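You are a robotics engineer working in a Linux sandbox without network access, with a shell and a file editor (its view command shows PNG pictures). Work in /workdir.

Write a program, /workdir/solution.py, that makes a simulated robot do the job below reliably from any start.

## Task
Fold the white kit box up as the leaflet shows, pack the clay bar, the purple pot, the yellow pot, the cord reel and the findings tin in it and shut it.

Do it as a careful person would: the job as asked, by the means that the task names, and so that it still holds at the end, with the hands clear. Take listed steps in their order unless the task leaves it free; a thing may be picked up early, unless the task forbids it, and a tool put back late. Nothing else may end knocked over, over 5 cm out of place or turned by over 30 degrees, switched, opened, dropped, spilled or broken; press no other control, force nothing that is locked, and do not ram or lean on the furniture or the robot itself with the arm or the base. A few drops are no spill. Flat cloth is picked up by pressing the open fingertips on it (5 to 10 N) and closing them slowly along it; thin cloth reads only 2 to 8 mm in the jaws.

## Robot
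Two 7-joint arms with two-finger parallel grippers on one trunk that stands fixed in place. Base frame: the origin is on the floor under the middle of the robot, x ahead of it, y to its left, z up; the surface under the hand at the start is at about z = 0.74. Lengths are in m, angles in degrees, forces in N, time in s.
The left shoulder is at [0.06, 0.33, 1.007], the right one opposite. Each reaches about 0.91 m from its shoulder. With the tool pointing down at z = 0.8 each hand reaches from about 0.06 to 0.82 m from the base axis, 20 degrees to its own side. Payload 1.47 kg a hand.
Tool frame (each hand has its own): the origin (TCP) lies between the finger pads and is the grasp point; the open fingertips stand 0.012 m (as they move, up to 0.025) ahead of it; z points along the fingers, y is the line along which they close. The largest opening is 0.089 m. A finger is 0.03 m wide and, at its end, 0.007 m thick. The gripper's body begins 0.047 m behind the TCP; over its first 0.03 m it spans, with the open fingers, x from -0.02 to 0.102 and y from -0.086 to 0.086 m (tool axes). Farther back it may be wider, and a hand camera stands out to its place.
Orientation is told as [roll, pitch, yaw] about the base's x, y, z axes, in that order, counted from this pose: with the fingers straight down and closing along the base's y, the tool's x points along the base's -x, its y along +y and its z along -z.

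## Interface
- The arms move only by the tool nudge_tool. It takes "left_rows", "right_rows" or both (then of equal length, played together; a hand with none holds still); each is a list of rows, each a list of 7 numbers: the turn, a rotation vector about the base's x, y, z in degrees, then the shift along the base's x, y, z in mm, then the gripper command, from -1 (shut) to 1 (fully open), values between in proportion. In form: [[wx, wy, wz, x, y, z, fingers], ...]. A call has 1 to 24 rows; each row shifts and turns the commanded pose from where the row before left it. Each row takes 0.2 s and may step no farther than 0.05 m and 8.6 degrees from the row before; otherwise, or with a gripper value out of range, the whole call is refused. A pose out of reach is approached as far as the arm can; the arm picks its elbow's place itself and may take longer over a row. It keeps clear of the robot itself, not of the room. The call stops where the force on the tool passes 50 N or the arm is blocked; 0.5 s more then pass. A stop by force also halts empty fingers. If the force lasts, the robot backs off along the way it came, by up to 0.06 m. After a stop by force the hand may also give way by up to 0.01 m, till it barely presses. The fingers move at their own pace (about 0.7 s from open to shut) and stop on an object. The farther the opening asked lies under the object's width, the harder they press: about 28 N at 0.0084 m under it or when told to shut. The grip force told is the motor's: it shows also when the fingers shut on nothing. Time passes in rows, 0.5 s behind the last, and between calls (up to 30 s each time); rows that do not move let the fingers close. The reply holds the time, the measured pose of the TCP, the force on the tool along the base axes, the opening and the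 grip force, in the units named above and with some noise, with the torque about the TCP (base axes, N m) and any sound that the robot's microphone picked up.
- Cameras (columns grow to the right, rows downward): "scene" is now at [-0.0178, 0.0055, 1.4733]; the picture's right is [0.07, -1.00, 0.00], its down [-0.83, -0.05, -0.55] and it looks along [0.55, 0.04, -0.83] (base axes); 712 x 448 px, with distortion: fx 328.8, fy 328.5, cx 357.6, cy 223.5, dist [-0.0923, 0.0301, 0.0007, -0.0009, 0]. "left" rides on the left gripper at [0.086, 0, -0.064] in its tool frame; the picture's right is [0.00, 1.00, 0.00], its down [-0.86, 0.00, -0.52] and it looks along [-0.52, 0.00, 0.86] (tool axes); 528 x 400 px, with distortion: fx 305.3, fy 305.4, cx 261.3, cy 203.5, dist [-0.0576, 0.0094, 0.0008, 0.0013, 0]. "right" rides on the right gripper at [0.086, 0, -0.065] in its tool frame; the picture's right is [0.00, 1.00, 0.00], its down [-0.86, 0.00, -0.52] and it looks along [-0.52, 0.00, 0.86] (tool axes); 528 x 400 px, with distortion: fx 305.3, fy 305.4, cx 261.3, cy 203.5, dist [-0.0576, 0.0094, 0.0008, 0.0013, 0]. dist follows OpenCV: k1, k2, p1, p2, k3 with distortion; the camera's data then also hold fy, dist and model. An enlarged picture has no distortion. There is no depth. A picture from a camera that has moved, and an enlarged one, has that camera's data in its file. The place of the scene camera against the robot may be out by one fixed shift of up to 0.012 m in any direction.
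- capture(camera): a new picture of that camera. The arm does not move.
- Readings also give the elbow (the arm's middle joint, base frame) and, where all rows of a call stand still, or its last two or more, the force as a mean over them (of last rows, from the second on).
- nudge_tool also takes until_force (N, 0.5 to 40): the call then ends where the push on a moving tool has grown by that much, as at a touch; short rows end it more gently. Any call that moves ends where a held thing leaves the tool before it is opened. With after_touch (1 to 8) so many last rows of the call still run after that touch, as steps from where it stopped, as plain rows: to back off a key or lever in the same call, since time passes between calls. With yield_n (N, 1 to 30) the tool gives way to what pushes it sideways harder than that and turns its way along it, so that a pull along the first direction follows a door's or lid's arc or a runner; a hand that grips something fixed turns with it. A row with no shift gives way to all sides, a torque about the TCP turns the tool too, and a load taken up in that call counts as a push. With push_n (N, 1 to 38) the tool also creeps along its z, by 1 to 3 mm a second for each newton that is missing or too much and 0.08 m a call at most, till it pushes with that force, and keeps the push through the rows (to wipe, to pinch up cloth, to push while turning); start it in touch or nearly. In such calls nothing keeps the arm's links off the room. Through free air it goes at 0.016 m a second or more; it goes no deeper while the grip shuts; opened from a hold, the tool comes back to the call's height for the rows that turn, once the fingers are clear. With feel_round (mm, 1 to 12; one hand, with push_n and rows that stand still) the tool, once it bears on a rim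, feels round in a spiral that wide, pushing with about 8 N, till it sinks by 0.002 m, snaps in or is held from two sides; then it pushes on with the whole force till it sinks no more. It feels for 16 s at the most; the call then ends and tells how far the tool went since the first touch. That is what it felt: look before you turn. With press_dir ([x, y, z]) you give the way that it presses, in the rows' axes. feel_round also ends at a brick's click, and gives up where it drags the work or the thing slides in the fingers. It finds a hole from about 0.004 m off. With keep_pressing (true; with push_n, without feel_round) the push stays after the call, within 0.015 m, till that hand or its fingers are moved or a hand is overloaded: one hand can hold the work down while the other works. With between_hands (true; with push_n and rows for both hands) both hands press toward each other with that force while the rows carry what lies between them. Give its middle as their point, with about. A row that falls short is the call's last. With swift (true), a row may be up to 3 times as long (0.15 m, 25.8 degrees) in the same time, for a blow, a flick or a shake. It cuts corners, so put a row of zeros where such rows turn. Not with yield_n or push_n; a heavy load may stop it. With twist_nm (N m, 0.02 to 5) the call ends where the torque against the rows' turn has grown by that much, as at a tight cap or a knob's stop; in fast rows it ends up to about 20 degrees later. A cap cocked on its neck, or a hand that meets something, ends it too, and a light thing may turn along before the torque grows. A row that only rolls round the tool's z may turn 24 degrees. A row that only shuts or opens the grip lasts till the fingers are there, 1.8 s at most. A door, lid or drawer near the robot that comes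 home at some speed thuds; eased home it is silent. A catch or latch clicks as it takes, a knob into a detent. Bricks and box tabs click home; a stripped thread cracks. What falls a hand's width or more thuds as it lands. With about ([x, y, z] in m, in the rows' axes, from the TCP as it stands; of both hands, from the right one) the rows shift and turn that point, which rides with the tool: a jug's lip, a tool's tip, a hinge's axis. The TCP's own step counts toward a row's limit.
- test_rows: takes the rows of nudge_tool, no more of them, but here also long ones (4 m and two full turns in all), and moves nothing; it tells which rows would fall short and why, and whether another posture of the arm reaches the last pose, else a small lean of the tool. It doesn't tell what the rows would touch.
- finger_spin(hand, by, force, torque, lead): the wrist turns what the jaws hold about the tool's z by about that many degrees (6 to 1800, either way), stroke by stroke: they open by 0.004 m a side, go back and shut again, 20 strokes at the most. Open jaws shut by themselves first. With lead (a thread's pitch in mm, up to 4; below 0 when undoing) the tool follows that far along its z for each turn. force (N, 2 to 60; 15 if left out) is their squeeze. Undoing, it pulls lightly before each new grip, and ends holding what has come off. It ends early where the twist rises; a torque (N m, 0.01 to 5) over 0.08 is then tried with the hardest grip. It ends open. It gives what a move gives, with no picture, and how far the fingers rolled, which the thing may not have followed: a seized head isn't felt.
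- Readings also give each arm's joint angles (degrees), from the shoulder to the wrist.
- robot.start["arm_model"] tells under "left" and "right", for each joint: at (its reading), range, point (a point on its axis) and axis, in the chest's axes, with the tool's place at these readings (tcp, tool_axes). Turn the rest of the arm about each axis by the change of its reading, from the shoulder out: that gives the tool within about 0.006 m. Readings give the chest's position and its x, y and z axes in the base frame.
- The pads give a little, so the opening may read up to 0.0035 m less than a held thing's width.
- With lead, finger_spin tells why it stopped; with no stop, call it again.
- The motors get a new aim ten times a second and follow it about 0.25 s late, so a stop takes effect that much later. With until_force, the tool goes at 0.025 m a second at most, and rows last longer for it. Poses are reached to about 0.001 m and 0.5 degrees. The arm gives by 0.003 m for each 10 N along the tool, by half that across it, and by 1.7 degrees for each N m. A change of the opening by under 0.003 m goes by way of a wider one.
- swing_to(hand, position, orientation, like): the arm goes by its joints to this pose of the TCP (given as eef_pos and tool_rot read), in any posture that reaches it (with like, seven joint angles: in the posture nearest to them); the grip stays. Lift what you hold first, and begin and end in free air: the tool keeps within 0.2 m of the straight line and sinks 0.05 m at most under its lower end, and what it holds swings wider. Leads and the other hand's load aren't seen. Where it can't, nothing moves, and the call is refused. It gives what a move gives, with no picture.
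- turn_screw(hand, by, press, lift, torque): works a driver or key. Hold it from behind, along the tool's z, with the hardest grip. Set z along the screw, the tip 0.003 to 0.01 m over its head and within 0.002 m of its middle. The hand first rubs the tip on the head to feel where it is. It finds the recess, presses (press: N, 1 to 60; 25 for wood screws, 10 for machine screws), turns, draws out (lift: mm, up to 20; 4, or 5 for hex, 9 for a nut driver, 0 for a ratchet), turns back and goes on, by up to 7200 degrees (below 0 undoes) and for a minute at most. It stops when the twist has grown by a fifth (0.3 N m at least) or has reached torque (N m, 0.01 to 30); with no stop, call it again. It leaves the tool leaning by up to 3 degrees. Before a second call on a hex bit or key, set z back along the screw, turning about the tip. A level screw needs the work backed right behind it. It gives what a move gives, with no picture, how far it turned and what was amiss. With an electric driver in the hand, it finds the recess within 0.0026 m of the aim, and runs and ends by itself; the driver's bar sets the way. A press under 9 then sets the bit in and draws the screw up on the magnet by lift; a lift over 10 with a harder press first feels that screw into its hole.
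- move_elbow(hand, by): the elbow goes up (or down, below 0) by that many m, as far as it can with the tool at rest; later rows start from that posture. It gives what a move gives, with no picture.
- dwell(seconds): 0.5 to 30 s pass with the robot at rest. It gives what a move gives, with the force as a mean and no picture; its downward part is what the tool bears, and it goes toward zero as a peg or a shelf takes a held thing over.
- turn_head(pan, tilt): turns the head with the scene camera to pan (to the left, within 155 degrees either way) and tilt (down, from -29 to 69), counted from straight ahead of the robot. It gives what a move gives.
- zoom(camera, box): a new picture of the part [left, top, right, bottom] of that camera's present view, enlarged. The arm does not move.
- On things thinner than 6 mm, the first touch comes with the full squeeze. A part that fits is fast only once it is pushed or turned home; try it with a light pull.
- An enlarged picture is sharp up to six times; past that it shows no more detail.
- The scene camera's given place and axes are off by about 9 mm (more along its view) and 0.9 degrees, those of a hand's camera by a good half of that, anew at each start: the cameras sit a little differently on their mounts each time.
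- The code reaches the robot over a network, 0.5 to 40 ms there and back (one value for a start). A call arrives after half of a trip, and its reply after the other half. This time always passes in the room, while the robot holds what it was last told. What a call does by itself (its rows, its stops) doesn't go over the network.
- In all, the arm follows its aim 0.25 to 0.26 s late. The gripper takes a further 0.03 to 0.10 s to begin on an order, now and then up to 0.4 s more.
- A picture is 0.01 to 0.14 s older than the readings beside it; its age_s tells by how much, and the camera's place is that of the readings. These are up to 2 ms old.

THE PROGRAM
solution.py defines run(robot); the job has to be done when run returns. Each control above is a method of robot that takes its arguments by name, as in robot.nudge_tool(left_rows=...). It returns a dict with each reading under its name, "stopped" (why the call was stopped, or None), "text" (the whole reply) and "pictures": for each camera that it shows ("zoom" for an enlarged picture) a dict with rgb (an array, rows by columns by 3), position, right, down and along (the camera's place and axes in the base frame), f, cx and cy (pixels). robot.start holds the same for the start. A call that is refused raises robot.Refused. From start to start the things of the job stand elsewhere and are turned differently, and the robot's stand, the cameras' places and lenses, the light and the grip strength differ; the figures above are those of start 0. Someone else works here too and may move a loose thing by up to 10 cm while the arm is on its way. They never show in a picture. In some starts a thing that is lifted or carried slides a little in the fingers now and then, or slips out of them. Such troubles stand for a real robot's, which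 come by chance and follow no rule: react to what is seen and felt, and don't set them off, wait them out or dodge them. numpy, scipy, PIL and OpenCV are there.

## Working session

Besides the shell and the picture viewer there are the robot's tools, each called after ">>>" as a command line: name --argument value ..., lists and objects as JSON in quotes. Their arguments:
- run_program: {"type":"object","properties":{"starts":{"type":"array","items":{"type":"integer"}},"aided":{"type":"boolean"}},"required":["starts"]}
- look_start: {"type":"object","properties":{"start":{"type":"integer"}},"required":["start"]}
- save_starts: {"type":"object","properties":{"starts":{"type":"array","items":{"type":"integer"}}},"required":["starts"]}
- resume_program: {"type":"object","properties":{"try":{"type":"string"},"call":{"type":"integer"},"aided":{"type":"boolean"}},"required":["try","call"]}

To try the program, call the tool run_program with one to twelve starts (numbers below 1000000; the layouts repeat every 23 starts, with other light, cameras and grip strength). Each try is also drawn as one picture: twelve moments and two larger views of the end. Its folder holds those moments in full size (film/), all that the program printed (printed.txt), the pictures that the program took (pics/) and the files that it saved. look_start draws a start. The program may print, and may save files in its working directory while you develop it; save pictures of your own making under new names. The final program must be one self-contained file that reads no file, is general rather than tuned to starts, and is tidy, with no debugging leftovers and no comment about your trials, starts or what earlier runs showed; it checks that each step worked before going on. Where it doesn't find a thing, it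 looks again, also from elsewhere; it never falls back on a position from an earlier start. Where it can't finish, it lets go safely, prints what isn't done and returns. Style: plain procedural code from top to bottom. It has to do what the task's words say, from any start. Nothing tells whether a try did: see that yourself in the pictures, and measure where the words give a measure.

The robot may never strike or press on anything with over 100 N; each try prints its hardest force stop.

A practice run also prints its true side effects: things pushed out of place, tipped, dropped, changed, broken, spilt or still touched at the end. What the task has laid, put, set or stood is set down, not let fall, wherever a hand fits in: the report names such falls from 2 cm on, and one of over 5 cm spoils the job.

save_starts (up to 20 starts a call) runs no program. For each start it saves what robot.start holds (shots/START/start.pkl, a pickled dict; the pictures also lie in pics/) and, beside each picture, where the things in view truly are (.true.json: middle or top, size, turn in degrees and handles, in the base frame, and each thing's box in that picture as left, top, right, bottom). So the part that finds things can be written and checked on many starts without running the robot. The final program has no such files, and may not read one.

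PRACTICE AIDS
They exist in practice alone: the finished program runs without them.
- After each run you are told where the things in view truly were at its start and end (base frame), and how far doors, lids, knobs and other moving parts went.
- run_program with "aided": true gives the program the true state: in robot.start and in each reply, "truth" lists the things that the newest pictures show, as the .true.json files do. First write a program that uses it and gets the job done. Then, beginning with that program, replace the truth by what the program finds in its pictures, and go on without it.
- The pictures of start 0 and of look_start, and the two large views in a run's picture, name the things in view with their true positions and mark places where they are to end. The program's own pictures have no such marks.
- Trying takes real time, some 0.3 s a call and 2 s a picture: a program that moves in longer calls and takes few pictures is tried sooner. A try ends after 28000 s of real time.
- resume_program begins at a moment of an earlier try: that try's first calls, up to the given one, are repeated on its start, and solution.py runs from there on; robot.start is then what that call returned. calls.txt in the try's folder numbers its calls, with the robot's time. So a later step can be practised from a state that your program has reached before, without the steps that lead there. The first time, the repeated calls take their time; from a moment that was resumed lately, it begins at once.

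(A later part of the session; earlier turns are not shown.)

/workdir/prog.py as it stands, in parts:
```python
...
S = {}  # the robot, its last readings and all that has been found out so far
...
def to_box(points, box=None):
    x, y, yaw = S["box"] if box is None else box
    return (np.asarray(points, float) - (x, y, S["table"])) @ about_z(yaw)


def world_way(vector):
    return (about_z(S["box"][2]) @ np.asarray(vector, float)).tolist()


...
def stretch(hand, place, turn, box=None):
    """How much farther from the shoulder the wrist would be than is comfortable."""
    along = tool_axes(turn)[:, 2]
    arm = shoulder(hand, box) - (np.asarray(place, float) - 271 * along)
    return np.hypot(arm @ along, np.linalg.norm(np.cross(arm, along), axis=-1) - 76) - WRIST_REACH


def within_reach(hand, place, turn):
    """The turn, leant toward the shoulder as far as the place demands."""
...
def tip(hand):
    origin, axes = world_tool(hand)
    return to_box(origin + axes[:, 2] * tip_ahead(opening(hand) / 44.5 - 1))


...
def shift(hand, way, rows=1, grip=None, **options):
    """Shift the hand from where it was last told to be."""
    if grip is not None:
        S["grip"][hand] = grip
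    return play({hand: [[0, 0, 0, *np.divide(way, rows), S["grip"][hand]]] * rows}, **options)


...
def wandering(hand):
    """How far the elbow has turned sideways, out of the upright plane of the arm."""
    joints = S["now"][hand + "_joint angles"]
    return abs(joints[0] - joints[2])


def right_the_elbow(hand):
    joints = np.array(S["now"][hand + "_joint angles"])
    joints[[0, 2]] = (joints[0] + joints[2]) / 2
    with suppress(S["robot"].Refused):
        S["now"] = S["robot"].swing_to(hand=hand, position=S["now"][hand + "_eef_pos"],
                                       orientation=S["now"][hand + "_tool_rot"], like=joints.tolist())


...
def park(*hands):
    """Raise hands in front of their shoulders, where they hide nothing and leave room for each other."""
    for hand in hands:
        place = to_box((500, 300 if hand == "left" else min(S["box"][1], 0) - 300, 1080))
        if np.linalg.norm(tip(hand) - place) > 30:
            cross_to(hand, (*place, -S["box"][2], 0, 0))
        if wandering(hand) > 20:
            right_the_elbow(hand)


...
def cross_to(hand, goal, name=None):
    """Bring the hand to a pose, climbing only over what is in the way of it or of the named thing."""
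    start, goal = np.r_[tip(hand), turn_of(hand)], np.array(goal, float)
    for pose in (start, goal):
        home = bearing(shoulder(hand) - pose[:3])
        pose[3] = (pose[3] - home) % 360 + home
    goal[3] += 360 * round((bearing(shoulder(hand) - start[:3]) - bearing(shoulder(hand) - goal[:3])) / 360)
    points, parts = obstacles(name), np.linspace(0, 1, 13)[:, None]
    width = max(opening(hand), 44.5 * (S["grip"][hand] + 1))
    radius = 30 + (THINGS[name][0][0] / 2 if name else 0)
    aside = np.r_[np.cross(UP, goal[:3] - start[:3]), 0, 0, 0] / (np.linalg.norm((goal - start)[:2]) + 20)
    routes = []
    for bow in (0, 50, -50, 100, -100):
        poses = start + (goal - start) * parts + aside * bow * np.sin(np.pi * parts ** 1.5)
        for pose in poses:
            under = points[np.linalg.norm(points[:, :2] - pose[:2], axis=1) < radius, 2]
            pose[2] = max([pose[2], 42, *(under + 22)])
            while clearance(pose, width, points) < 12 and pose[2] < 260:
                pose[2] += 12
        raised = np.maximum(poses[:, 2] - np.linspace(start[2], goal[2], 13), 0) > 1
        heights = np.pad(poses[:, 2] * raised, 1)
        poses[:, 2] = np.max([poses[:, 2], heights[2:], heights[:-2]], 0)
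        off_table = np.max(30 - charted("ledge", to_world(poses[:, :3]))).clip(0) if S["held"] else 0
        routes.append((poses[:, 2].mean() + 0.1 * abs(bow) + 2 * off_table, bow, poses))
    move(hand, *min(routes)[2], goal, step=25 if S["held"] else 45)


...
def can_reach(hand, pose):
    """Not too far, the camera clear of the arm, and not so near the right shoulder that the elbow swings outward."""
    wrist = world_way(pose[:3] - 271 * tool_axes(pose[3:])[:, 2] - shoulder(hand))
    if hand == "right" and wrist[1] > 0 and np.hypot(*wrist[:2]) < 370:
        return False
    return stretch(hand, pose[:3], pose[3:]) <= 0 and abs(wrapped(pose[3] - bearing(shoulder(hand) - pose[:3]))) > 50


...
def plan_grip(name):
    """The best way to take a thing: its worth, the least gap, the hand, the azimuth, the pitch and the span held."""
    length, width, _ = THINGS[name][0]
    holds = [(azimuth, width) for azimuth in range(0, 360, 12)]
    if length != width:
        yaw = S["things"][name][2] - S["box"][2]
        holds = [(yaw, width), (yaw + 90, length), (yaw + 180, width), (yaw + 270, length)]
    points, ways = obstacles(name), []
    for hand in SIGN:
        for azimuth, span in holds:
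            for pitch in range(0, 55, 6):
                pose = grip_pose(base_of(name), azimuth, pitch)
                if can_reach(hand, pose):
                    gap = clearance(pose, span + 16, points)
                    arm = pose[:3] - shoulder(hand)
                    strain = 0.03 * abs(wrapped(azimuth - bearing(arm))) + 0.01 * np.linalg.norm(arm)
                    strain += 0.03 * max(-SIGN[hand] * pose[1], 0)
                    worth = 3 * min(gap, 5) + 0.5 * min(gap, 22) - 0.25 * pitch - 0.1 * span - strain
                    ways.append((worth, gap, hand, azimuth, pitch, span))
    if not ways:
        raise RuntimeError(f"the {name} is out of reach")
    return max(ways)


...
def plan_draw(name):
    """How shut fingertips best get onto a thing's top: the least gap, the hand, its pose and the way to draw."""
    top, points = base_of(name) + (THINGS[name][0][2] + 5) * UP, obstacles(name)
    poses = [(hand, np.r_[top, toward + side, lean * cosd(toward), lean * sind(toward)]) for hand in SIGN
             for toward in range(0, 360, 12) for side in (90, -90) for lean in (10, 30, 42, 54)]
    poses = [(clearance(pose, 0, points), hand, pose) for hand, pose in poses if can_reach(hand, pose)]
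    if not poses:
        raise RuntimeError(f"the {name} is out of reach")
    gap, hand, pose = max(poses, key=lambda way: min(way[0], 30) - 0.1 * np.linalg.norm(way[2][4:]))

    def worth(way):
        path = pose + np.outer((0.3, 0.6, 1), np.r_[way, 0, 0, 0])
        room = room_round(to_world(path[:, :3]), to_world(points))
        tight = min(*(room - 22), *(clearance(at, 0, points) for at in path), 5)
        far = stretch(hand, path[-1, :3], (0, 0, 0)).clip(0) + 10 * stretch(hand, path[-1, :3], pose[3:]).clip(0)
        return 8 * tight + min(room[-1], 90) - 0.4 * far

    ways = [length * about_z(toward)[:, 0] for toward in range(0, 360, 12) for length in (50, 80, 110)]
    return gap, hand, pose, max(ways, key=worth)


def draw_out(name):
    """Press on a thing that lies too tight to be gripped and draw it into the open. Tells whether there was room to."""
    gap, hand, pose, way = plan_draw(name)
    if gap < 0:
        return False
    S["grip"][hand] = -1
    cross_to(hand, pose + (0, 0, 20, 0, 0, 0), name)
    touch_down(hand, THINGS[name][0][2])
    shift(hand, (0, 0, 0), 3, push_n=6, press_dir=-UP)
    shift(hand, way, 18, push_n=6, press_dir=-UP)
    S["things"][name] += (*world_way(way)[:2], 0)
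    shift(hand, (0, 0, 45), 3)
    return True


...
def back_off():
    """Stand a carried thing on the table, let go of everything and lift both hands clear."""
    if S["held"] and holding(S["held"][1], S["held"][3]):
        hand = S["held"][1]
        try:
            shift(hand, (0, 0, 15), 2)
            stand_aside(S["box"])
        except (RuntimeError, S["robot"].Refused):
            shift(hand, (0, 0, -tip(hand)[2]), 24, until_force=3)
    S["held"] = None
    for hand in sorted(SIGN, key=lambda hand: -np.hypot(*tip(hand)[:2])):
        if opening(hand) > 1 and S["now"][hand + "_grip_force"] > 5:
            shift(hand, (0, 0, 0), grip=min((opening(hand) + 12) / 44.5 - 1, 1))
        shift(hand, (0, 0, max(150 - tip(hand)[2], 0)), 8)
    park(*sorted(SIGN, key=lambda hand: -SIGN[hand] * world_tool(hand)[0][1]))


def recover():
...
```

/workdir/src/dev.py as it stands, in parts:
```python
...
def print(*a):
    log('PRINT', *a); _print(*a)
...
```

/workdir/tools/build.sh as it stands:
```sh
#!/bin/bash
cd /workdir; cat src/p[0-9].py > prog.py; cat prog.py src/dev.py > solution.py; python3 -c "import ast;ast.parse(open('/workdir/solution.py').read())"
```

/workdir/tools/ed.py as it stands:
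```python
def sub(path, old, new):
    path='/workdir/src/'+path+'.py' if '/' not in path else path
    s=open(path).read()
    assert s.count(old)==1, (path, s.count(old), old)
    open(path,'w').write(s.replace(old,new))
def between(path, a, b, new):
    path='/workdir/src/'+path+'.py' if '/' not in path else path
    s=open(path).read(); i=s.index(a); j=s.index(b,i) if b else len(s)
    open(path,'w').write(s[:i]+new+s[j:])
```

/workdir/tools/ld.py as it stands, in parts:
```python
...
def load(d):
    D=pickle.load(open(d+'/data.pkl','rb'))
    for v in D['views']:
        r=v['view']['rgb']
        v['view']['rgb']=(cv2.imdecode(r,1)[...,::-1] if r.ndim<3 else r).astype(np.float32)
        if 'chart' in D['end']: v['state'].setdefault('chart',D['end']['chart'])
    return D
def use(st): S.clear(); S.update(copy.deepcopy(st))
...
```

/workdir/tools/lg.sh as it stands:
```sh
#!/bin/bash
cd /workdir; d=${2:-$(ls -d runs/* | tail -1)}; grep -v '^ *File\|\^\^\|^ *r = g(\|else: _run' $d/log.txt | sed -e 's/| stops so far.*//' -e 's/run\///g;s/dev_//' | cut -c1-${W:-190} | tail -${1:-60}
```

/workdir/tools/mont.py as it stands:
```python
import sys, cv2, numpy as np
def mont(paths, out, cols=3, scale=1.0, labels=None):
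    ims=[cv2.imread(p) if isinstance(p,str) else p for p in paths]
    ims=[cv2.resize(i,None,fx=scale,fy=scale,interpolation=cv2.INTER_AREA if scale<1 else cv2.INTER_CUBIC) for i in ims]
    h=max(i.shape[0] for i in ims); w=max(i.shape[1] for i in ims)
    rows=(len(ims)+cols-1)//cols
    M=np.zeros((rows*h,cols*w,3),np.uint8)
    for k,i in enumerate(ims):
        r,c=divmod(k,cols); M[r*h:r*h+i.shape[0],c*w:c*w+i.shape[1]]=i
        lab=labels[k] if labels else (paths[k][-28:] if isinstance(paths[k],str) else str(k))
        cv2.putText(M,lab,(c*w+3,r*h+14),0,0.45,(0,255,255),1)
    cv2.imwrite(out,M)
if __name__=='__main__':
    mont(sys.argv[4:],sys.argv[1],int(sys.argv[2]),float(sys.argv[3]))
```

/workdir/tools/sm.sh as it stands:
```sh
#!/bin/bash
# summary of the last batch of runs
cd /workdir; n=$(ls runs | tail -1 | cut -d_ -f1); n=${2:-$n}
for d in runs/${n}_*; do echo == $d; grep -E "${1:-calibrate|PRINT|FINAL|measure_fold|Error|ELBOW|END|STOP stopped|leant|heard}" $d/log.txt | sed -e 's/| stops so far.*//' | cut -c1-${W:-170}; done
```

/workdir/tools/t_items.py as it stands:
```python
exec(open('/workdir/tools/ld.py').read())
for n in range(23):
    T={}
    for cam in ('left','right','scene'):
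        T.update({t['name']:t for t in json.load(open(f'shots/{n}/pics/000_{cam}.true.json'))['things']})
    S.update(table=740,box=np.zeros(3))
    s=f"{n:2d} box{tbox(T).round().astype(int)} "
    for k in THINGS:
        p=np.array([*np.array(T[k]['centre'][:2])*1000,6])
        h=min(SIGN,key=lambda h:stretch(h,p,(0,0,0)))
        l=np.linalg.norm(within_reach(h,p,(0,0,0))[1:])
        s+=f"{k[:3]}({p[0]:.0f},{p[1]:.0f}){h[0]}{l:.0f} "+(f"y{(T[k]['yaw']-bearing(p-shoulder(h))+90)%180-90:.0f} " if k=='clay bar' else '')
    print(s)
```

```bash
cd /workdir && head -62 runs/080_start12/printed.txt | cut -c1-130; python3 -c "
import pickle;r,m=pickle.load(open('runs/080_start12/rec.pkl','rb'));print(m['right'])"
```

```text
time_s: 30.3 [-0.0002  0.0001  0.0001]
time_s: 31.7 [ 0.     -0.0002 -0.0001]
time_s: 33.0 [ 0.      0.     -0.0002]
time_s: 47.9 [ 0.0003 -0.0007  0.0001]
start [ 430. -300. 1120.] [  0. -20.   4. 112.   1.  88.   3.] [  12. -326. 1298.]
m [ 500. -300. 1102.] [ -0.  -6.   4. 102.   0.  85.   4.] [  79. -326. 1306.]
park [ 500. -300. 1102.] [ -0.  -6.   4. 102.   0.  85.   4.] [  79. -326. 1306.]
m [ 596. -266. 1057.] [  2.   4.   6. 100.  -4.  67.  14.] [ 136. -320. 1295.]
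m [ 691. -233. 1010.] [  6.  18.   6.  93. -12.  52.  25.] [ 199. -310. 1271.]
m [ 786. -199.  963.] [ 11.  36.   2.  78. -20.  41.  36.] [ 268. -288. 1214.]
m [ 791. -189.  916.] [ 13.  39.   0.  82. -22.  31.  40.] [ 279. -282. 1203.]
far [ 791. -189.  916.] [ 13.  39.   0.  82. -22.  31.  40.] [ 279. -282. 1203.]
m [ 688. -178.  881.] [ 18.  25.  -4. 108. -31.  23.  53.] [ 224. -279. 1249.]
m [ 586. -157.  867.] [ 28.  12.  -9. 128. -44.  19.  71.] [ 162. -286. 1282.]
m [ 495. -114.  868.] [ 32.   2.  -5. 141. -48.  18.  70.] [ 111. -300. 1296.]
m [405. -71. 866.] [ 36.  -8.   0. 151. -48.  17.  70.] [  68. -322. 1304.]
m [396.  40. 868.] [ 42.   5.   9. 135. -47.  27.  80.] [ 110. -271. 1294.]
slot [396.  40. 868.] [ 42.   5.   9. 135. -47.  27.  80.] [ 110. -271. 1294.]
m [424. -56. 934.] [ 38. -11.   2. 140. -18.  34.  45.] [  55. -329. 1306.]
m [ 452. -148.  999.] [ 34. -18.  -7. 133.  -8.  52.  26.] [  31. -358. 1303.]
m [ 479. -237. 1062.] [ 30. -15. -15. 117.  -4.  72.  14.] [  46. -357. 1303.]
m [ 500. -301. 1108.] [ 26.  -8. -21. 102.  -2.  85.   6.] [  79. -341. 1304.]
park [ 500. -301. 1108.] [ 26.  -8. -21. 102.  -2.  85.   6.] [  79. -341. 1304.]
elbow0.1 [ 499. -301. 1108.] [ 26.  -8. -20. 102.  -2.  85.   6.] [  79. -341. 1304.]
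elbow-0.01 [ 499. -302. 1108.] [ 66. -13. -55. 101. -11.  86.  13.] [  86. -384. 1299.]
elbow0.1 [ 499. -302. 1107.] [ 34.  -8. -28. 102.  -4.  86.   7.] [  77. -348. 1304.]
righted [ 499. -301. 1107.] [  3.  -7.   0. 102.   0.  85.   4.] [  75. -329. 1304.]
m [ 500. -300. 1104.] [  3.  -7.   0. 102.   0.  85.   4.] [  76. -330. 1304.]
park [ 500. -300. 1104.] [  3.  -7.   0. 102.   0.  85.   4.] [  76. -330. 1304.]
m [ 597. -269. 1056.] [  5.   4.   3. 100.  -4.  67.  13.] [ 135. -320. 1294.]
m [ 692. -234. 1007.] [  8.  19.   3.  93. -11.  51.  24.] [ 202. -307. 1270.]
m [ 787. -198.  961.] [ 14.  36.  -1.  78. -18.  40.  36.] [ 271. -282. 1213.]
m [ 790. -189.  919.] [ 15.  39.  -3.  82. -20.  31.  40.] [ 276. -272. 1202.]
far [ 790. -189.  919.] [ 15.  39.  -3.  82. -20.  31.  40.] [ 276. -272. 1202.]
m [ 688. -178.  877.] [ 23.  26.  -9. 109. -27.  22.  52.] [ 219. -269. 1248.]
m [ 588. -158.  863.] [ 34.  14. -15. 128. -41.  18.  70.] [ 165. -273. 1278.]
m [ 498. -115.  863.] [ 38.   2. -12. 141. -47.  17.  70.] [ 117. -302. 1296.]
m [408. -72. 863.] [ 42.  -7.  -6. 151. -49.  17.  70.] [  78. -322. 1303.]
m [396.  38. 862.] [ 48.   6.   2. 136. -46.  25.  78.] [ 114. -269. 1296.]
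slot [396.  38. 862.] [ 48.   6.   2. 136. -46.  25.  78.] [ 114. -269. 1296.]
elbow0.1 [396.  37. 862.] [ 48.   5.   2. 136. -46.  25.  78.] [ 114. -269. 1296.]
m [425. -55. 927.] [ 43. -10.  -3. 140. -19.  34.  45.] [  61. -330. 1306.]
m [ 454. -148.  995.] [ 39. -17. -12. 133.  -9.  52.  27.] [  41. -359. 1304.]
m [ 483. -239. 1061.] [ 34. -14. -20. 117.  -5.  72.  14.] [  52. -358. 1303.]
m [ 502. -299. 1105.] [ 31.  -7. -25. 101.  -3.  85.   6.] [  83. -343. 1304.]
park [ 502. -299. 1105.] [ 31.  -7. -25. 101.  -3.  85.   6.] [  83. -343. 1304.]
righted [ 503. -299. 1105.] [  5.  -6.  -1. 101.  -0.  85.   4.] [  78. -329. 1305.]
m [ 500. -301. 1105.] [  5.  -7.  -1. 102.  -0.  85.   4.] [  79. -328. 1306.]
park [ 500. -301. 1105.] [  5.  -7.  -1. 102.  -0.  85.   4.] [  79. -328. 1306.]
m [ 593. -266. 1059.] [  7.   4.   2. 100.  -4.  67.  13.] [ 131. -321. 1300.]
m [ 691. -231. 1010.] [ 10.  18.   2.  92. -10.  52.  24.] [ 202. -306. 1268.]
m [ 787. -196.  961.] [ 14.  36.  -2.  77. -17.  41.  35.] [ 269. -277. 1212.]
m [ 790. -188.  918.] [ 16.  39.  -4.  82. -19.  31.  39.] [ 278. -274. 1202.]
far [ 790. -188.  918.] [ 16.  39.  -4.  82. -19.  31.  39.] [ 278. -274. 1202.]
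m [ 688. -178.  877.] [ 22.  25.  -7. 109. -28.  22.  52.] [ 221. -268. 1250.]
m [ 587. -157.  862.] [ 33.  13. -14. 128. -42.  18.  70.] [ 166. -276. 1278.]
m [ 496. -116.  864.] [ 37.   2. -11. 141. -47.  17.  69.] [ 117. -300. 1297.]
m [405. -75. 864.] [ 41.  -8.  -5. 152. -50.  17.  70.] [  73. -328. 1303.]
m [396.  36. 865.] [ 47.   5.   3. 136. -46.  26.  78.] [ 110. -269. 1295.]
slot [396.  36. 865.] [ 47.   5.   3. 136. -46.  26.  78.] [ 110. -269. 1295.]
m [406.  48. 886.] [ 41.  10.   8. 120.  -8.  45.  42.] [ 133. -257. 1287.]
m [409.  51. 892.] [ 40.  13.   8. 113.  -2.  53.  37.] [ 143. -248. 1279.]
{'at': [54.24, -9.71, -24.31, 111.54, -4.08, 77.35, -148.86], 'range': [[-175.0, 175.0], [-116.0, 118.0], [-175.0, 175.0], [-3.0, 181.0], [-175.0, 175.0], [-95.0, 178.0], [-175.0, 175.0]], 'point': [[0.06, -0.33, 0.0], [0.06, -0.33, 0.0], [0.0311, -0.3701, 0.2888], [0.0762, -0.3445, 0.2969], [0.3796, -0.1676, 0.2974], [0.3796, -0.1676, 0.2974], [0.4446, -0.1283, 0.2004]], 'axis': [[0.0, 0.0, 1.0], [-0.8115, 0.5844, 0.0], [-0.0986, -0.1369, 0.9857], [-0.5025, 0.8618, 0.0695], [0.8352, 0.5046, -0.2188], [-0.5171, 0.8559, 0.0], [0.0001, 0.0001, -1.0]], 'slides': [False, False, False, False, False, False, False], 'tcp': [0.4447, -0.1283, 0.0506], 'tool_axes': [[-1.0, 0.0001, -0.0001], [0.0001, 1.0, 0.0001], [0.0001, 0.0001, -1.0]]}
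```

```bash
cd /workdir && python3 - <<'EOF'
exec(open('tools/ed.py').read())
sub('p1','place = to_box((500, 300','place = to_box((545, 300')
sub('p7','''        for pose in poses:
            under =''','''        if not S["held"]:  # upright for most of the way, which keeps the wrist away from the shoulder
            poses[:, 4:] = start[4:] * (1 - 3 * parts).clip(0) + goal[4:] * (3 * parts - 2).clip(0)
        for pose in poses:
            pose[3:] = within_reach(hand, pose[:3], pose[3:])
            under =''')
sub('p7','for length in (50, 80, 110)]','for length in (40, 60)]')
sub('p7','''        far = stretch(hand, path[-1, :3], (0, 0, 0)).clip(0) + 10 * stretch(hand, path[-1, :3], pose[3:]).clip(0)
        return 8 * tight + min(room[-1], 90) - 0.4 * far
''','''        upright, leaning = (stretch(hand, path[-1, :3], turn) for turn in ((0, 0, 0), pose[3:]))
        return 8 * tight + min(room[-1], 90) - 0.4 * max(upright, 0) - 4 * max(leaning + 10, 0)
''')
sub('p9','''        shift(hand, (0, 0, max(150 - tip(hand)[2], 0)), 8)
''','''        shift(hand, (0, 0, max(150 - tip(hand)[2], 0)), 8)
        if wandering(hand) > 32:
            right_the_elbow(hand)
''')
EOF
tools/build.sh; grep -n "stand_aside/set_down\|>> pack" runs/079_start7/log.txt | cut -c1-140 | head -20; grep -c . runs/079_start12/log.txt; W=170 tools/lg.sh 260 runs/079_start12 | grep -v 'spot\|fit_box\|see_thing' | sed -n '/>> pack clay/,/>> pack yellow/p' | head -50
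```

```text
349:>> pack clay bar at call 289
379:>> pack purple pot at call 309
400:320 [662] stand_aside/set_down/shift: R[299.9 -247.5 11.8] f[0.5 0.2 0.4] w38 STOP touch
401:321 [663] stand_aside/set_down/shift: R[299.4 -247.5 11.8] f[0.3 -0.1 -0.6] w38 
402:322 [664] stand_aside/set_down/shift: R[298.9 -247.5 12.8] f[-0. -0.1 0.5] w48 
403:323 [665] stand_aside/set_down/shift: R[296.8 -247.2 75.4] f[1.4 -0.8 -0.2] w48 
635
>> pack clay bar at call 321
322 [685] park/cross_to/move: R[76.7 -400.1 337.8] f[0.3 -0.1 -0.7] off[0 -1 0 0] 
323 [686] count_packed/park/right_the_elbow: R[77. -400.5 338. ] f[0.2 -0.2 0.5] 
324 [690] park/cross_to/move: L[147.5 197.9 340.1] f[-0.3 0.9 0.4] 
 plan_grip clay bar gap22 ('right', np.float64(24.90769396149114), 12, 28)
 plan_grip clay bar gap22 ('right', np.float64(24.90769396149114), 12, 28)
327 [699] pick_up/cross_to/move: R[80.4 -169.8 57.4] f[0.8 0.2 0.1] w44 
328 [700] pack/pick_up/pause: 
330 [704] pack/pick_up/move: R[81.7 -172.1 39.6] f[0.6 0.4 -0.9] w44 
331 [706] pack/pick_up/shift: R[82.4 -169. 10. ] f[-0.4 -0.5 -0.1] w44 
332 [707] pack/pick_up/shift: R[82.8 -168.9 9. ] f[0.7 -0.3 0.5] w28 
333 [708] pack/pick_up/shift: R[82.7 -169.3 29.8] f[-0.4 -0.3 -0.7] w28 
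334 [713] set_down/cross_to/move: R[45.4 2.2 47.5] f[-0.3 -1.1 -0.9] w28 
335 [717] pack/set_down/shift: R[44.7 3.6 12.2] f[0.3 -0.3 0.6] w28 STOP touch
336 [718] pack/set_down/shift: R[51.7 2.8 12.4] f[0.1 -0.5 -0.2] w28 
337 [719] pack/set_down/shift: R[51.5 2.7 13.2] f[0.3 0.5 0. ] w37 
338 [720] pack/set_down/shift: R[50.2 3.1 75.9] f[-0.7 -0. -0.5] w37 
339 [726] park/cross_to/move: R[73.8 -381.5 328.7] f[1. 0.6 1.3] w37 
340 [727] park/cross_to/move: R[75.4 -397.1 338.5] f[1. -0.7 0.3] w37 
>> pack purple pot at call 341
 plan_grip purple pot gap33 ('left', 348, 24, 39)
 plan_grip purple pot gap33 ('left', 348, 24, 39)
344 [739] pick_up/cross_to/move: L[474.2 69.5 59.5] f[-0.7 0.2 -0.6] w55 
345 [740] pack/pick_up/pause: 
347 [741] pack/pick_up/move: L[476. 69.9 43.8] f[0.1 -0.1 -0.2] w55 
348 [744] pack/pick_up/shift: L[476.1 69.8 14.6] f[-0.1 -0.6 -0.1] w55 
349 [745] pack/pick_up/shift: L[477.2 69.2 12.8] f[-0.2 -0.6 1.5] w38 
350 [747] pack/pick_up/shift: L[476.8 68.9 32.8] f[1. -0. 0.] w38 
351 [753] set_down/cross_to/move: L[71.6 98.2 115.9] f[-0.3 0.2 0.2] w38 
352 [755] set_down/cross_to/move: L[12. 36.8 52.2] f[-0.2 -0.4 0.3] w38 
353 [759] pack/set_down/shift: L[11.4 36.9 15.9] f[-0.6 -0.7 0.5] w38 STOP touch
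354 [760] pack/set_down/shift: L[18. 37.4 15.7] f[-0.8 0.9 0.4] w38 
355 [761] pack/set_down/shift: L[17.5 37.3 16.7] f[-0.5 0.3 0.8] w48 
356 [763] pack/set_down/shift: L[17.8 36.3 75.3] f[0.1 0.7 -0.3] w48 
357 [766] park/cross_to/move: L[148.2 197.5 340. ] f[-0.3 -0.1 0.4] w48 
358 [768] set_down/park/right_the_elbow: L[148.1 197.4 339.9] f[-0.1 0.7 -0.8] w48 
>> pack yellow pot at call 359
```

>>> run_program --starts '[30,43,27]' --aided true

```text
start 30: the program ran to its end; ended at 1001 s after 467 calls; force stops 0; side effects: none; picture: runs/081_start30/film.png
truly, at the start (base frame, m): white kit box middle [0.479, 0.027, 0.741], turned -80.0 degrees; clay bar middle [0.555, -0.164, 0.751], turned 59.0 degrees; white kit box inside top [0.481, 0.027, 0.743], turned -80.0 degrees; purple pot middle [0.856, -0.303, 0.752], turned -173.0 degrees; yellow pot middle [0.828, -0.188, 0.752], turned -142.0 degrees; cord reel middle [0.73, -0.075, 0.752], turned 83.0 degrees; findings tin middle [0.318, -0.145, 0.75], turned 167.0 degrees; leaflet middle [0.573, -0.344, 0.873], turned 179.0 degrees; white kit box left side middle [0.458, 0.139, 0.741], turned to 0.0 degrees (shut 90.0, open 0.0); white kit box right front ear middle [0.399, -0.103, 0.741], turned to -0.0 degrees (shut 90.0, open 0.0); white kit box left front ear middle [0.357, 0.12, 0.741], turned to 0.0 degrees (shut 90.0, open 0.0); white kit box front wall middle [0.379, 0.009, 0.741], turned to -0.0 degrees (shut 90.0, open 0.0); white kit box right side middle [0.499, -0.085, 0.741], turned to 0.0 degrees (shut 90.0, open 0.0); white kit box left back ear middle [0.557, 0.157, 0.741], turned to 0.0 degrees (shut 90.0, open 0.0); white kit box back wall middle [0.578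, 0.045, 0.741], turned to -0.0 degrees (shut 90.0, open 0.0); white kit box wall top middle [0.352, 0.004, 0.741], turned to -0.0 degrees (shut 90.0, open 0.0)
truly, at the end (base frame, m): white kit box middle [0.415, 0.047, 0.741], turned -86.0 degrees; clay bar middle [0.467, 0.053, 0.754], turned 94.0 degrees; white kit box inside top [0.417, 0.048, 0.743], turned -86.0 degrees; purple pot middle [0.431, 0.083, 0.755], turned -151.0 degrees; yellow pot middle [0.433, 0.011, 0.755], turned -161.0 degrees; findings tin middle [0.382, 0.009, 0.753], turned -123.0 degrees; white kit box left side middle [0.409, 0.136, 0.766], turned to 89.7 degrees (shut 90.0, open 0.0); white kit box left lid wing middle [0.414, 0.131, 0.768], turned to 93.5 degrees (shut 90.0, open 0.0); white kit box right side middle [0.421, -0.042, 0.766], turned to 89.7 degrees (shut 90.0, open 0.0); white kit box right lid wing middle [0.426, -0.036, 0.768], turned to 90.3 degrees (shut 90.0, open 0.0); leaflet middle [0.573, -0.344, 0.873], turned 179.0 degrees; white kit box left front ear middle [0.338, 0.102, 0.766], turned to 89.6 degrees (shut 90.0, open 0.0); white kit box right back ear middle [0.493, -0.009, 0.766], turned to 89.5 degrees (shut 90.0, open 0.0); white kit box left back ear middle [0.484, 0.114, 0.766], turned to 89.5 degrees (shut 90.0, open 0.0); white kit box lid middle [0.422, 0.048, 0.787], turned to 95.0 degrees (shut 90.0, open 0.0); white kit box right front ear middle [0.346, -0.017, 0.766], turned to 89.6 degrees (shut 90.0, open 0.0)
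truly, parts that move: white kit box left side turns from 90 (shut) to 0 (open) degrees: 0 at the start, 0 to 127.5 on the way, 89.7 at the end; white kit box right front ear turns from 90 (shut) to 0 (open) degrees: -0 at the start, -0 to 162.8 on the way, 89.6 at the end; white kit box left front ear turns from 90 (shut) to 0 (open) degrees: 0 at the start, 0 to 163.2 on the way, 89.6 at the end; white kit box front wall turns from 90 (shut) to 0 (open) degrees: -0 at the start, -0.1 to 90.6 on the way, 89.4 at the end; white kit box right side turns from 90 (shut) to 0 (open) degrees: 0 at the start, 0 to 122.5 on the way, 89.7 at the end; white kit box left back ear turns from 90 (shut) to 0 (open) degrees: 0 at the start, 0 to 164.7 on the way, 89.5 at the end; white kit box back wall turns from 90 (shut) to 0 (open) degrees: -0 at the start, -0.1 to 90.5 on the way, 87.6 at the end; white kit box wall top turns from 90 (shut) to 0 (open) degrees: -0 at the start, -0 to 89.5 on the way, 87.2 at the end
Trouble in crease_wing: the fingers came down on something else
The box is folded, packed and shut.

start 43: the program ran to its end; ended at 996 s after 455 calls; force stops 0; side effects: none; picture: runs/081_start43/film.png
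truly, at the start (base frame, m): white kit box middle [0.512, 0.057, 0.741], turned -77.0 degrees; clay bar middle [0.681, -0.177, 0.751], turned -111.0 degrees; white kit box inside top [0.513, 0.058, 0.743], turned -77.0 degrees; purple pot middle [0.758, -0.172, 0.752], turned 161.0 degrees; yellow pot middle [0.857, -0.264, 0.752], turned -93.0 degrees; cord reel middle [0.453, -0.164, 0.752], turned 90.0 degrees; findings tin middle [0.325, -0.259, 0.75], turned -70.0 degrees; white kit box left side middle [0.486, 0.168, 0.741], turned to 0.0 degrees (shut 90.0, open 0.0); white kit box left front ear middle [0.386, 0.144, 0.741], turned to -0.0 degrees (shut 90.0, open 0.0); white kit box front wall middle [0.413, 0.034, 0.741], turned to -0.0 degrees (shut 90.0, open 0.0); white kit box wall top middle [0.386, 0.028, 0.741], turned to -0.0 degrees (shut 90.0, open 0.0); white kit box right front ear middle [0.438, -0.077, 0.741], turned to -0.0 degrees (shut 90.0, open 0.0); white kit box inner wall middle [0.359, 0.022, 0.741], turned to -0.0 degrees (shut 90.0, open 0.0); white kit box left back ear middle [0.584, 0.191, 0.741], turned to 0.0 degrees (shut 90.0, open 0.0); white kit box back wall middle [0.61, 0.08, 0.741], turned to -0.0 degrees (shut 90.0, open 0.0); white kit box right side middle [0.538, -0.053, 0.741], turned to 0.0 degrees (shut 90.0, open 0.0)
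truly, at the end (base frame, m): white kit box middle [0.408, 0.048, 0.741], turned -89.0 degrees; white kit box left side middle [0.406, 0.137, 0.766], turned to 89.7 degrees (shut 90.0, open 0.0); white kit box left lid wing middle [0.411, 0.131, 0.768], turned to 93.0 degrees (shut 90.0, open 0.0); white kit box right side middle [0.409, -0.041, 0.766], turned to 89.7 degrees (shut 90.0, open 0.0); white kit box right lid wing middle [0.414, -0.037, 0.768], turned to 90.0 degrees (shut 90.0, open 0.0); white kit box left front ear middle [0.333, 0.106, 0.766], turned to 89.6 degrees (shut 90.0, open 0.0); white kit box right back ear middle [0.482, -0.013, 0.766], turned to 89.5 degrees (shut 90.0, open 0.0); leaflet middle [0.6, -0.347, 0.873], turned -180.0 degrees; white kit box left back ear middle [0.48, 0.111, 0.766], turned to 89.5 degrees (shut 90.0, open 0.0); white kit box lid middle [0.415, 0.048, 0.787], turned to 95.0 degrees (shut 90.0, open 0.0); white kit box wall top middle [0.334, 0.046, 0.791], turned to 87.1 degrees (shut 90.0, open 0.0); white kit box right front ear middle [0.336, -0.014, 0.766], turned to 89.6 degrees (shut 90.0, open 0.0); white kit box inner wall middle [0.338, 0.046, 0.767], turned to 92.1 degrees (shut 90.0, open 0.0); white kit box lid flap middle [0.343, 0.046, 0.764], turned to 84.7 degrees (shut 90.0, open 0.0); white kit box front wall middle [0.331, 0.046, 0.766], turned to 89.4 degrees (shut 90.0, open 0.0); white kit box back wall middle [0.485, 0.049, 0.766], turned to 87.6 degrees (shut 90.0, open 0.0)
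truly, parts that move: white kit box left side turns from 90 (shut) to 0 (open) degrees: 0 at the start, 0 to 127 on the way, 89.7 at the end; white kit box left front ear turns from 90 (shut) to 0 (open) degrees: -0 at the start, -0 to 163.2 on the way, 89.6 at the end; white kit box front wall turns from 90 (shut) to 0 (open) degrees: -0 at the start, -0.1 to 90.6 on the way, 89.4 at the end; white kit box wall top turns from 90 (shut) to 0 (open) degrees: -0 at the start, -0 to 89.3 on the way, 87.1 at the end; white kit box right front ear turns from 90 (shut) to 0 (open) degrees: -0 at the start, -0 to 165 on the way, 89.6 at the end; white kit box inner wall turns from 90 (shut) to 0 (open) degrees: -0 at the start, -0 to 110.5 on the way, 92.1 at the end; white kit box left back ear turns from 90 (shut) to 0 (open) degrees: 0 at the start, 0 to 162.9 on the way, 89.5 at the end; white kit box back wall turns from 90 (shut) to 0 (open) degrees: -0 at the start, -0.1 to 90.5 on the way, 87.6 at the end
Trouble in pack: stopped in row 13 (right hand): the arm was blocked (forearm on something outside); the commanded pose is now the measured one
Trouble in pack: stopped in row 14 (right hand): the arm was blocked (forearm on something outside); the commanded pose is now the measured one
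Trouble in pack: stopped in row 14 (right hand): the arm was blocked (forearm on something outside); the commanded pose is now the measured one
The box is folded, packed and shut.

start 27: the program ran to its end; ended at 738 s after 370 calls; force stops 0; side effects: none; picture: runs/081_start27/film.png
truly, at the start (base frame, m): white kit box middle [0.555, 0.126, 0.741], turned -45.0 degrees; clay bar middle [0.833, 0.087, 0.751], turned -25.0 degrees; white kit box inside top [0.557, 0.127, 0.743], turned -45.0 degrees; purple pot middle [0.915, 0.189, 0.752], turned -100.0 degrees; yellow pot middle [0.677, -0.09, 0.752], turned 167.0 degrees; cord reel middle [0.598, -0.106, 0.752], turned -123.0 degrees; findings tin middle [0.625, -0.238, 0.75], turned 172.0 degrees; white kit box left side middle [0.475, 0.207, 0.741], turned to 0.0 degrees (shut 90.0, open 0.0); white kit box left back ear middle [0.547, 0.277, 0.741], turned to 0.0 degrees (shut 90.0, open 0.0); white kit box left front ear middle [0.403, 0.135, 0.741], turned to -0.0 degrees (shut 90.0, open 0.0); white kit box back wall middle [0.627, 0.197, 0.741], turned to -0.0 degrees (shut 90.0, open 0.0); white kit box front wall middle [0.483, 0.055, 0.741], turned to -0.0 degrees (shut 90.0, open 0.0); white kit box left lid wing middle [0.626, 0.34, 0.741], turned to 0.0 degrees (shut 90.0, open 0.0); white kit box wall top middle [0.463, 0.035, 0.741], turned to -0.0 degrees (shut 90.0, open 0.0); white kit box inner wall middle [0.444, 0.016, 0.741], turned to 0.0 degrees (shut 90.0, open 0.0); white kit box lid middle [0.696, 0.264, 0.741], turned to 0.0 degrees (shut 90.0, open 0.0)
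truly, at the end (base frame, m): white kit box middle [0.411, 0.062, 0.741], turned -84.0 degrees; clay bar middle [0.461, 0.071, 0.754], turned 96.0 degrees; white kit box inside top [0.413, 0.062, 0.743], turned -84.0 degrees; purple pot middle [0.915, 0.189, 0.752], turned -100.0 degrees; yellow pot middle [0.677, -0.09, 0.752], turned 167.0 degrees; cord reel middle [0.598, -0.106, 0.752], turned -123.0 degrees; findings tin middle [0.625, -0.238, 0.75], turned 172.0 degrees; white kit box left lid wing middle [0.569, 0.164, 0.827], turned to 93.1 degrees (shut 90.0, open 0.0); white kit box lid flap middle [0.639, 0.088, 0.869], turned to 71.9 degrees (shut 90.0, open 0.0); white kit box lid middle [0.586, 0.082, 0.81], turned to -0.5 degrees (shut 90.0, open 0.0); white kit box left back ear middle [0.478, 0.132, 0.766], turned to 87.8 degrees (shut 90.0, open 0.0); white kit box left side middle [0.401, 0.151, 0.766], turned to 89.1 degrees (shut 90.0, open 0.0); white kit box right lid wing middle [0.588, -0.002, 0.827], turned to 91.5 degrees (shut 90.0, open 0.0); white kit box back wall middle [0.507, 0.073, 0.756], turned to 34.7 degrees (shut 90.0, open 0.0); white kit box right back ear middle [0.493, 0.009, 0.766], turned to 86.0 degrees (shut 90.0, open 0.0); white kit box wall top middle [0.338, 0.054, 0.791], turned to 87.7 degrees (shut 90.0, open 0.0)
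truly, parts that move: white kit box left side turns from 90 (shut) to 0 (open) degrees: 0 at the start, 0 to 125.4 on the way, 89.1 at the end; white kit box left back ear turns from 90 (shut) to 0 (open) degrees: 0 at the start, 0 to 164.9 on the way, 87.8 at the end; white kit box left front ear turns from 90 (shut) to 0 (open) degrees: -0 at the start, -0 to 165.4 on the way, 89.6 at the end; white kit box back wall turns from 90 (shut) to 0 (open) degrees: -0 at the start, -0.4 to 34.7 on the way, 34.7 at the end; white kit box front wall turns from 90 (shut) to 0 (open) degrees: -0 at the start, -0.1 to 90.6 on the way, 89.4 at the end; white kit box left lid wing turns from 90 (shut) to 0 (open) degrees: 0 at the start, 0 to 161 on the way, 93.1 at the end; white kit box wall top turns from 90 (shut) to 0 (open) degrees: -0 at the start, -0 to 89.4 on the way, 87.7 at the end; white kit box inner wall turns from 90 (shut) to 0 (open) degrees: 0 at the start, 0 to 110.6 on the way, 91.5 at the end
Trouble in pack: the purple pot is out of reach
Trouble in pack: the purple pot is out of reach
Trouble in pack: the purple pot is out of reach
Trouble in pack: the purple pot is out of reach
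Trouble in pack: the purple pot is out of reach
Not done: pack the purple pot, pack the yellow pot, pack the cord reel, pack the findings tin, shut the lid.
```

```bash
cd /workdir; W=190 tools/sm.sh 'ELBOW|PRINT|END|lid_gap|best_pose|plan_draw|unseen|leant'; grep -B12 -A3 'PRINT Trouble in crease_wing' runs/081_start30/log.txt | cut -c1-170;  grep -B10 -A14 -m1 'PRINT Trouble in pack' runs/081_start43/log.txt | grep -v 'spot\|fit_box\|see_thing' | cut -c1-170; python3 tools/t_items.py | cut -c1-200
```

```text
== runs/081_start27
2 [2] attempt/raise_arms/move: R[429.8 -133.8 369.9] f[0.7 0.1 0.8] ELBOW-354 J[57.8, -11.3, -26.0] 
 best_pose [560.6 127.1 44.8] -> [500.6 107.1 20.8] stuck []
 best_pose [509.5 106.7 18.7] -> [399.5 66.7 2.7] stuck []
PRINT Trouble in pack: the purple pot is out of reach
PRINT Trouble in pack: the purple pot is out of reach
PRINT Trouble in pack: the purple pot is out of reach
PRINT Trouble in pack: the purple pot is out of reach
PRINT Trouble in pack: the purple pot is out of reach
PRINT Not done: pack the purple pot, pack the yellow pot, pack the cord reel, pack the findings tin, shut the lid.
END real 1398 elbow -404.4
== runs/081_start30
2 [2] attempt/raise_arms/move: R[430.1 -211. 370.2] f[-0.2 0.6 -0.9] ELBOW-355 J[27.4, -16.0, -7.8] 
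 see_thing purple pot unseen
 see_thing purple pot unseen
 best_pose [482. 27. 10.7] -> [482. 27. 14.7] stuck []
 see_thing purple pot unseen
 see_thing purple pot unseen
 see_thing purple pot unseen
 best_pose [488.8 21.9 13.6] -> [398.8 51.9 1.6] stuck []
PRINT Trouble in crease_wing: the fingers came down on something else
 plan_draw purple pot gap1 ('right', array([406.8, -391.8, 30. , 42. , -28.1, 31.2]), array([12.4, 38. , 0. ]))
 lid_gap 0
PRINT The box is folded, packed and shut.
END real 1886 elbow -362.3
== runs/081_start43
 see_thing yellow pot unseen
 see_thing clay bar unseen
 see_thing clay bar unseen
 see_thing purple pot unseen
 see_thing purple pot unseen
 best_pose [517.2 58. 13.5] -> [517.2 58. 13.5] stuck []
 see_thing yellow pot unseen
 see_thing yellow pot unseen
 see_thing purple pot unseen
 see_thing purple pot unseen
 see_thing purple pot unseen
 best_pose [528.1 54.3 12.2] -> [398.1 54.3 0.2] stuck []
 plan_draw yellow pot gap14 ('right', array([434.6, -337.3, 30. , 66. , -27.4, 12.2]), array([-4.2, 39.8, 0. ]))
395 [814] pick_up/cross_to/move: R[-55.1 -307.1 111.4] f[0.1 -0. 0. ] w60 ELBOW-363 J[16.9, -25.8, -8.2] STOP stopped in row 13 (right hand): the arm was blocked (forearm on something outsid
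PRINT Trouble in pack: stopped in row 13 (right hand): the arm was blocked (forearm on something outside); the commanded pose is now the measured one
396 [816] recover/back_off/shift: R[-54.2 -307.2 149.5] f[0.9 -0. 0. ] w60 ELBOW-367 J[16.3, -30.4, -7.5] 
402 [837] pick_up/cross_to/move: R[-78. -303.2 80.6] f[-0.4 -0.9 0.9] w60 ELBOW-361 J[15.6, -28.5, -8.3] STOP stopped in row 14 (right hand): the arm was blocked (forearm on something outsid
PRINT Trouble in pack: stopped in row 14 (right hand): the arm was blocked (forearm on something outside); the commanded pose is now the measured one
403 [839] recover/back_off/shift: R[-78.5 -303. 150.4] f[-0.4 -1.1 0.4] w60 ELBOW-366 J[12.7, -39.8, -6.1] 
409 [860] pick_up/cross_to/move: R[-95.2 -304.8 58.3] f[-0.2 -0.5 0.1] w60 ELBOW-363 J[15.2, -29.2, -9.1] STOP stopped in row 14 (right hand): the arm was blocked (forearm on something outsi
PRINT Trouble in pack: stopped in row 14 (right hand): the arm was blocked (forearm on something outside); the commanded pose is now the measured one
410 [862] recover/back_off/shift: R[-95.6 -305.1 151.8] f[0.4 -0. 0.1] w60 ELBOW-357 J[7.6, -47.1, -4.5] 
416 [882] pick_up/cross_to/move: R[-94.5 -300.8 57.8] f[0. 0.2 -0.3] w60 ELBOW-360 J[14.4, -28.8, -6.4] 
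419 [884] pack/pick_up/move: R[-94.4 -297.4 41.6] f[-0.1 -0.4 0.3] w60 ELBOW-361 J[19.4, -23.5, -9.9] 
420 [886] pack/pick_up/shift: R[-93.1 -297.4 14.1] f[-0.6 0.4 0.6] w60 ELBOW-357 J[32.7, -14.2, -19.2] 
421 [887] pack/pick_up/shift: R[-92.8 -296.6 11.4] f[1. -0.8 -0.8] w43 ELBOW-357 J[32.6, -14.2, -19.2] 
422 [888] pack/pick_up/shift: R[-94. -296.9 31.3] f[0.3 -0.6 -0.3] w43 ELBOW-364 J[22.4, -21.2, -12.1] 
 lid_gap 0
PRINT The box is folded, packed and shut.
END real 1905 elbow -371.5
241 [478] pin/hold_down/shift: L[208.4 43.4 2.7] f[-6.7 4.4 23.5] off[2 -1 0 0] 
 fit_box 0.96 err[0.6 -0.4 0.2]
243 [481] lift_edge/travel/move: (l[-8 4 25]) R[209.3 -137.4 9.2] f[0.2 -0.4 -0.7] off[-1 0 0 0] 
244 [483] <genexpr>/lift_edge/shift: (l[-8 4 25]) R[210. -136.6 0.7] f[-0. -0.1 0.2] STOP touch
245 [484] <genexpr>/lift_edge/shift: (l[-8 5 25]) R[210.7 -136.9 0.2] f[0.3 -0.2 1.7] 
246 [486] <genexpr>/lift_edge/shift: (l[-8 5 25]) R[211.8 -129.2 0.4] f[-3. -12.2 4.9] 
247 [487] <genexpr>/lift_edge/shift: (l[-8 4 26]) R[211.8 -129.1 0.4] f[-1.9 -12.7 5.1] 
248 [488] start_crease/<genexpr>/lift_edge: (l[-7 6 24]) R[212.5 -124.3 17.5] f[0.9 -14.3 1. ] RW24 off[1 0 1 0] 
249 [489] start_crease/<genexpr>/lift_edge: (l[-6 6 25]) R[209.4 -94.6 31.7] f[-0.4 -0.4 -0.1] RW11 
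250 [490] <genexpr>/lift_edge/move: (l[-7 6 24]) R[210.8 -143.8 48.6] f[-0.7 0.3 0.6] 
251 [492] lift_edge/travel/move: (l[-6 5 25]) R[209.6 -136.6 7.3] f[0.4 -0.1 -0.9] off[-1 -1 1 0] 
252 [494] <genexpr>/lift_edge/shift: (l[-5 5 25]) R[210. -136.4 2.2] f[0.2 -0.9 -0.1] STOP touch
PRINT Trouble in crease_wing: the fingers came down on something else
253 [496] recover/back_off/shift: (l[-6 5 24]) R[211. -134.4 149.5] f[0.6 -0.4 0.4] 
254 [499] recover/back_off/shift: L[200.2 44.8 135.6] f[0.4 -0.3 0.4] 
255 [502] park/cross_to/move: L[165.2 243.4 337.8] f[-0.4 -0.1 -0.3] 
 plan_grip findings tin gap22 ('right', 60, 18, 44)
 plan_grip findings tin gap22 ('right', 60, 18, 44)
394 [810] pick_up/park/right_the_elbow: R[119.7 -353.8 342.1] f[-0.3 -0.2 -0.6] w49 
395 [814] pick_up/cross_to/move: R[-55.1 -307.1 111.4] f[0.1 -0. 0. ] w60 ELBOW-363 J[16.9, -25.8, -8.2] STOP stopped in row 13 (right hand): the arm was blocked (forearm
PRINT Trouble in pack: stopped in row 13 (right hand): the arm was blocked (forearm on something outside); the commanded pose is now the measured one
396 [816] recover/back_off/shift: R[-54.2 -307.2 149.5] f[0.9 -0. 0. ] w60 ELBOW-367 J[16.3, -30.4, -7.5] 
397 [818] recover/back_off/shift: L[152.3 242.9 340.6] f[0.1 0.2 -0.4] 
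398 [822] park/cross_to/move: R[119.7 -356. 340.8] f[1.3 -0.8 0.1] w60 
 measure_fold back 38 fit0.12 true 35.5
 0 box[538  68  -6] cla(565,-179)r0 y-41 pur(650,-196)r0 yel(857,-227)r25 cor(394,-128)r0 fin(308,-121)r0 
 1 box[452  22  -3] cla(616,-189)r0 y-38 pur(814,-69)r23 yel(819,-151)r18 cor(519,-214)r0 fin(431,-196)r0 
 2 box[459  30  33] cla(633,-172)r0 y-25 pur(819,-191)r16 yel(680,-56)r0 cor(533,-176)r0 fin(334,-176)r0 
 3 box[494  12   4] cla(628,-180)r0 y16 pur(813,-183)r15 yel(730,-157)r0 cor(353,-133)r0 fin(482,-179)r0 
 4 box[555 126  45] cla(833,87)l27 y-8 pur(915,189)l50 yel(677,-90)r0 cor(598,-106)r0 fin(625,-238)r0 
 5 box[504  29  25] cla(640,-169)r0 y-47 pur(737,-129)r2 yel(778,-200)r7 cor(544,-164)r0 fin(404,-207)r0 
 6 box[456  35 -11] cla(597,-191)r0 y-63 pur(827,-187)r18 yel(753,-167)r3 cor(511,-202)r0 fin(390,-157)r0 
 7 box[479  27  10] cla(555,-164)r0 y40 pur(856,-303)r23 yel(828,-188)r19 cor(730,-75)r4 fin(318,-145)r0 
 8 box[484  59   1] cla(760,-178)r4 y-54 pur(897,-194)r40 yel(806,-82)r20 cor(612,-116)r0 fin(444,-199)r0 
 9 box[583  93  65] cla(729,-109)r1 y-36 pur(824,213)l17 yel(782,54)l17 cor(581,-285)r0 fin(608,-172)r0 
10 box[495  39  24] cla(304,-134)r0 y52 pur(595,-192)r0 yel(706,-153)r0 cor(793,-164)r12 fin(389,-200)r0 
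11 box[558 170  67] cla(846,96)l30 y-61 pur(856,212)l25 yel(747,61)l8 cor(615,-64)r0 fin(544,-109)r0 
12 box[521 164  45] cla(721,64)l3 y70 pur(836,215)l20 yel(787,110)l13 cor(537,-142)r0 fin(592,-30)r0 
13 box[514  43  36] cla(542,-198)r0 y-80 pur(788,-9)r22 yel(823,-220)r16 cor(450,-181)r0 fin(370,-172)r0 
14 box[471  44   3] cla(464,-212)r0 y65 pur(764,-217)r3 yel(609,-140)r0 cor(527,-209)r0 fin(349,-191)r0 
15 box[562  52 -25] cla(339,-194)r0 y-73 pur(763,-213)r3 yel(567,-193)r0 cor(882,-186)r34 fin(434,-198)r0 
16 box[551  12   9] cla(637,-185)r0 y50 pur(809,-104)r19 yel(788,-189)r9 cor(533,-200)r0 fin(421,-195)r0 
17 box[608 191  64] cla(835,153)l22 y38 pur(904,267)l39 yel(781,91)l13 cor(719,1)l8 fin(623,-168)r0 
18 box[546  19  63] cla(749,-42)r10 y33 pur(788,85)l15 yel(863,108)l34 cor(844,-25)r37 fin(694,-138)r0 
19 box[568  67 -12] cla(734,-202)r0 y7 pur(881,-238)r32 yel(831,-108)r24 cor(609,-184)r0 fin(542,-147)r0 
20 box[512  57  13] cla(681,-177)r0 y55 pur(758,-172)r4 yel(857,-264)r24 cor(453,-164)r0 fin(325,-259)r0 
21 box[556 -33  59] cla(773,-7)r19 y81 pur(862,228)l26 yel(859,64)l37 cor(692,-277)r0 fin(707,-125)r0 
22 box[ 534 -288   10] cla(487,-502)r0 y-46 pur(569,-507)r0 yel(738,-496)r0 cor(409,-516)r0 fin(308,-424)r0 
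```

```bash
cd /workdir && python3 - <<'EOF'
exec(open('tools/ed.py').read())
sub('p7','''    if not ways:
        raise RuntimeError(f"the {name} is out of reach")
    return max(ways)
''','''    return max(ways, default=(0, -np.inf, None, 0, 0, width))
''')
sub('p7','wrist[1] > 0 and','wrist[1] > -75 and')
sub('p7','for lean in (10, 30, 42, 54)]','for lean in (10, 30, 42, 54, 60)]')
sub('p7','"""Press on a thing that lies too tight to be gripped and draw it into the open. Tells whether there was room to."""','"""Press on a thing that cannot be gripped where it lies and draw it out. Tells whether there was room to."""')
EOF
tools/build.sh; cat > tools/t_a.py <<'EOF'
exec(open('/workdir/tools/ld.py').read())
D=load('runs/081_start27'); use(D['end'])
print(plan_grip('purple pot')); r=plan_draw('purple pot'); print(r, stretch(r[1],r[2][:3],r[2][3:]))
S['things']['purple pot'][:2]+=0.75*np.array(world_way(r[3])[:2]); print(S['things']['purple pot'],plan_grip('purple pot'))
D=load('runs/081_start43'); k=[k for k in D['marks'] if len(D['marks'][k]['packed'])==4][0]; use(D['marks'][k]); print(S['things'],plan_grip('findings tin'))
EOF
python3 tools/t_a.py
```

```text
(0, -inf, None, 0, 0, 39)
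(np.float64(66.9860043697626), 'left', array([514.1,  68.3,  30. , 234. , -43.7,  31.7]), array([-58.7,  12.5,   0. ])) -0.05069808425287192
[869.4 192.2   0. ] (np.float64(4.337548188407876), np.float64(67.08062449892944), 'left', 348, 36, 39)
{'clay bar': array([458.2,  49.4,  92.8]), 'purple pot': array([417.1,  84.1,   0. ]), 'yellow pot': array([422.2,  12.4,   0. ]), 'cord reel': array([367.5,  81.9,   0. ]), 'findings tin': array([ 326.8, -259.8,    0. ])} (np.float64(4.766365118801179), np.float64(22.182251792315114), 'right', 48, 48, 44)
```

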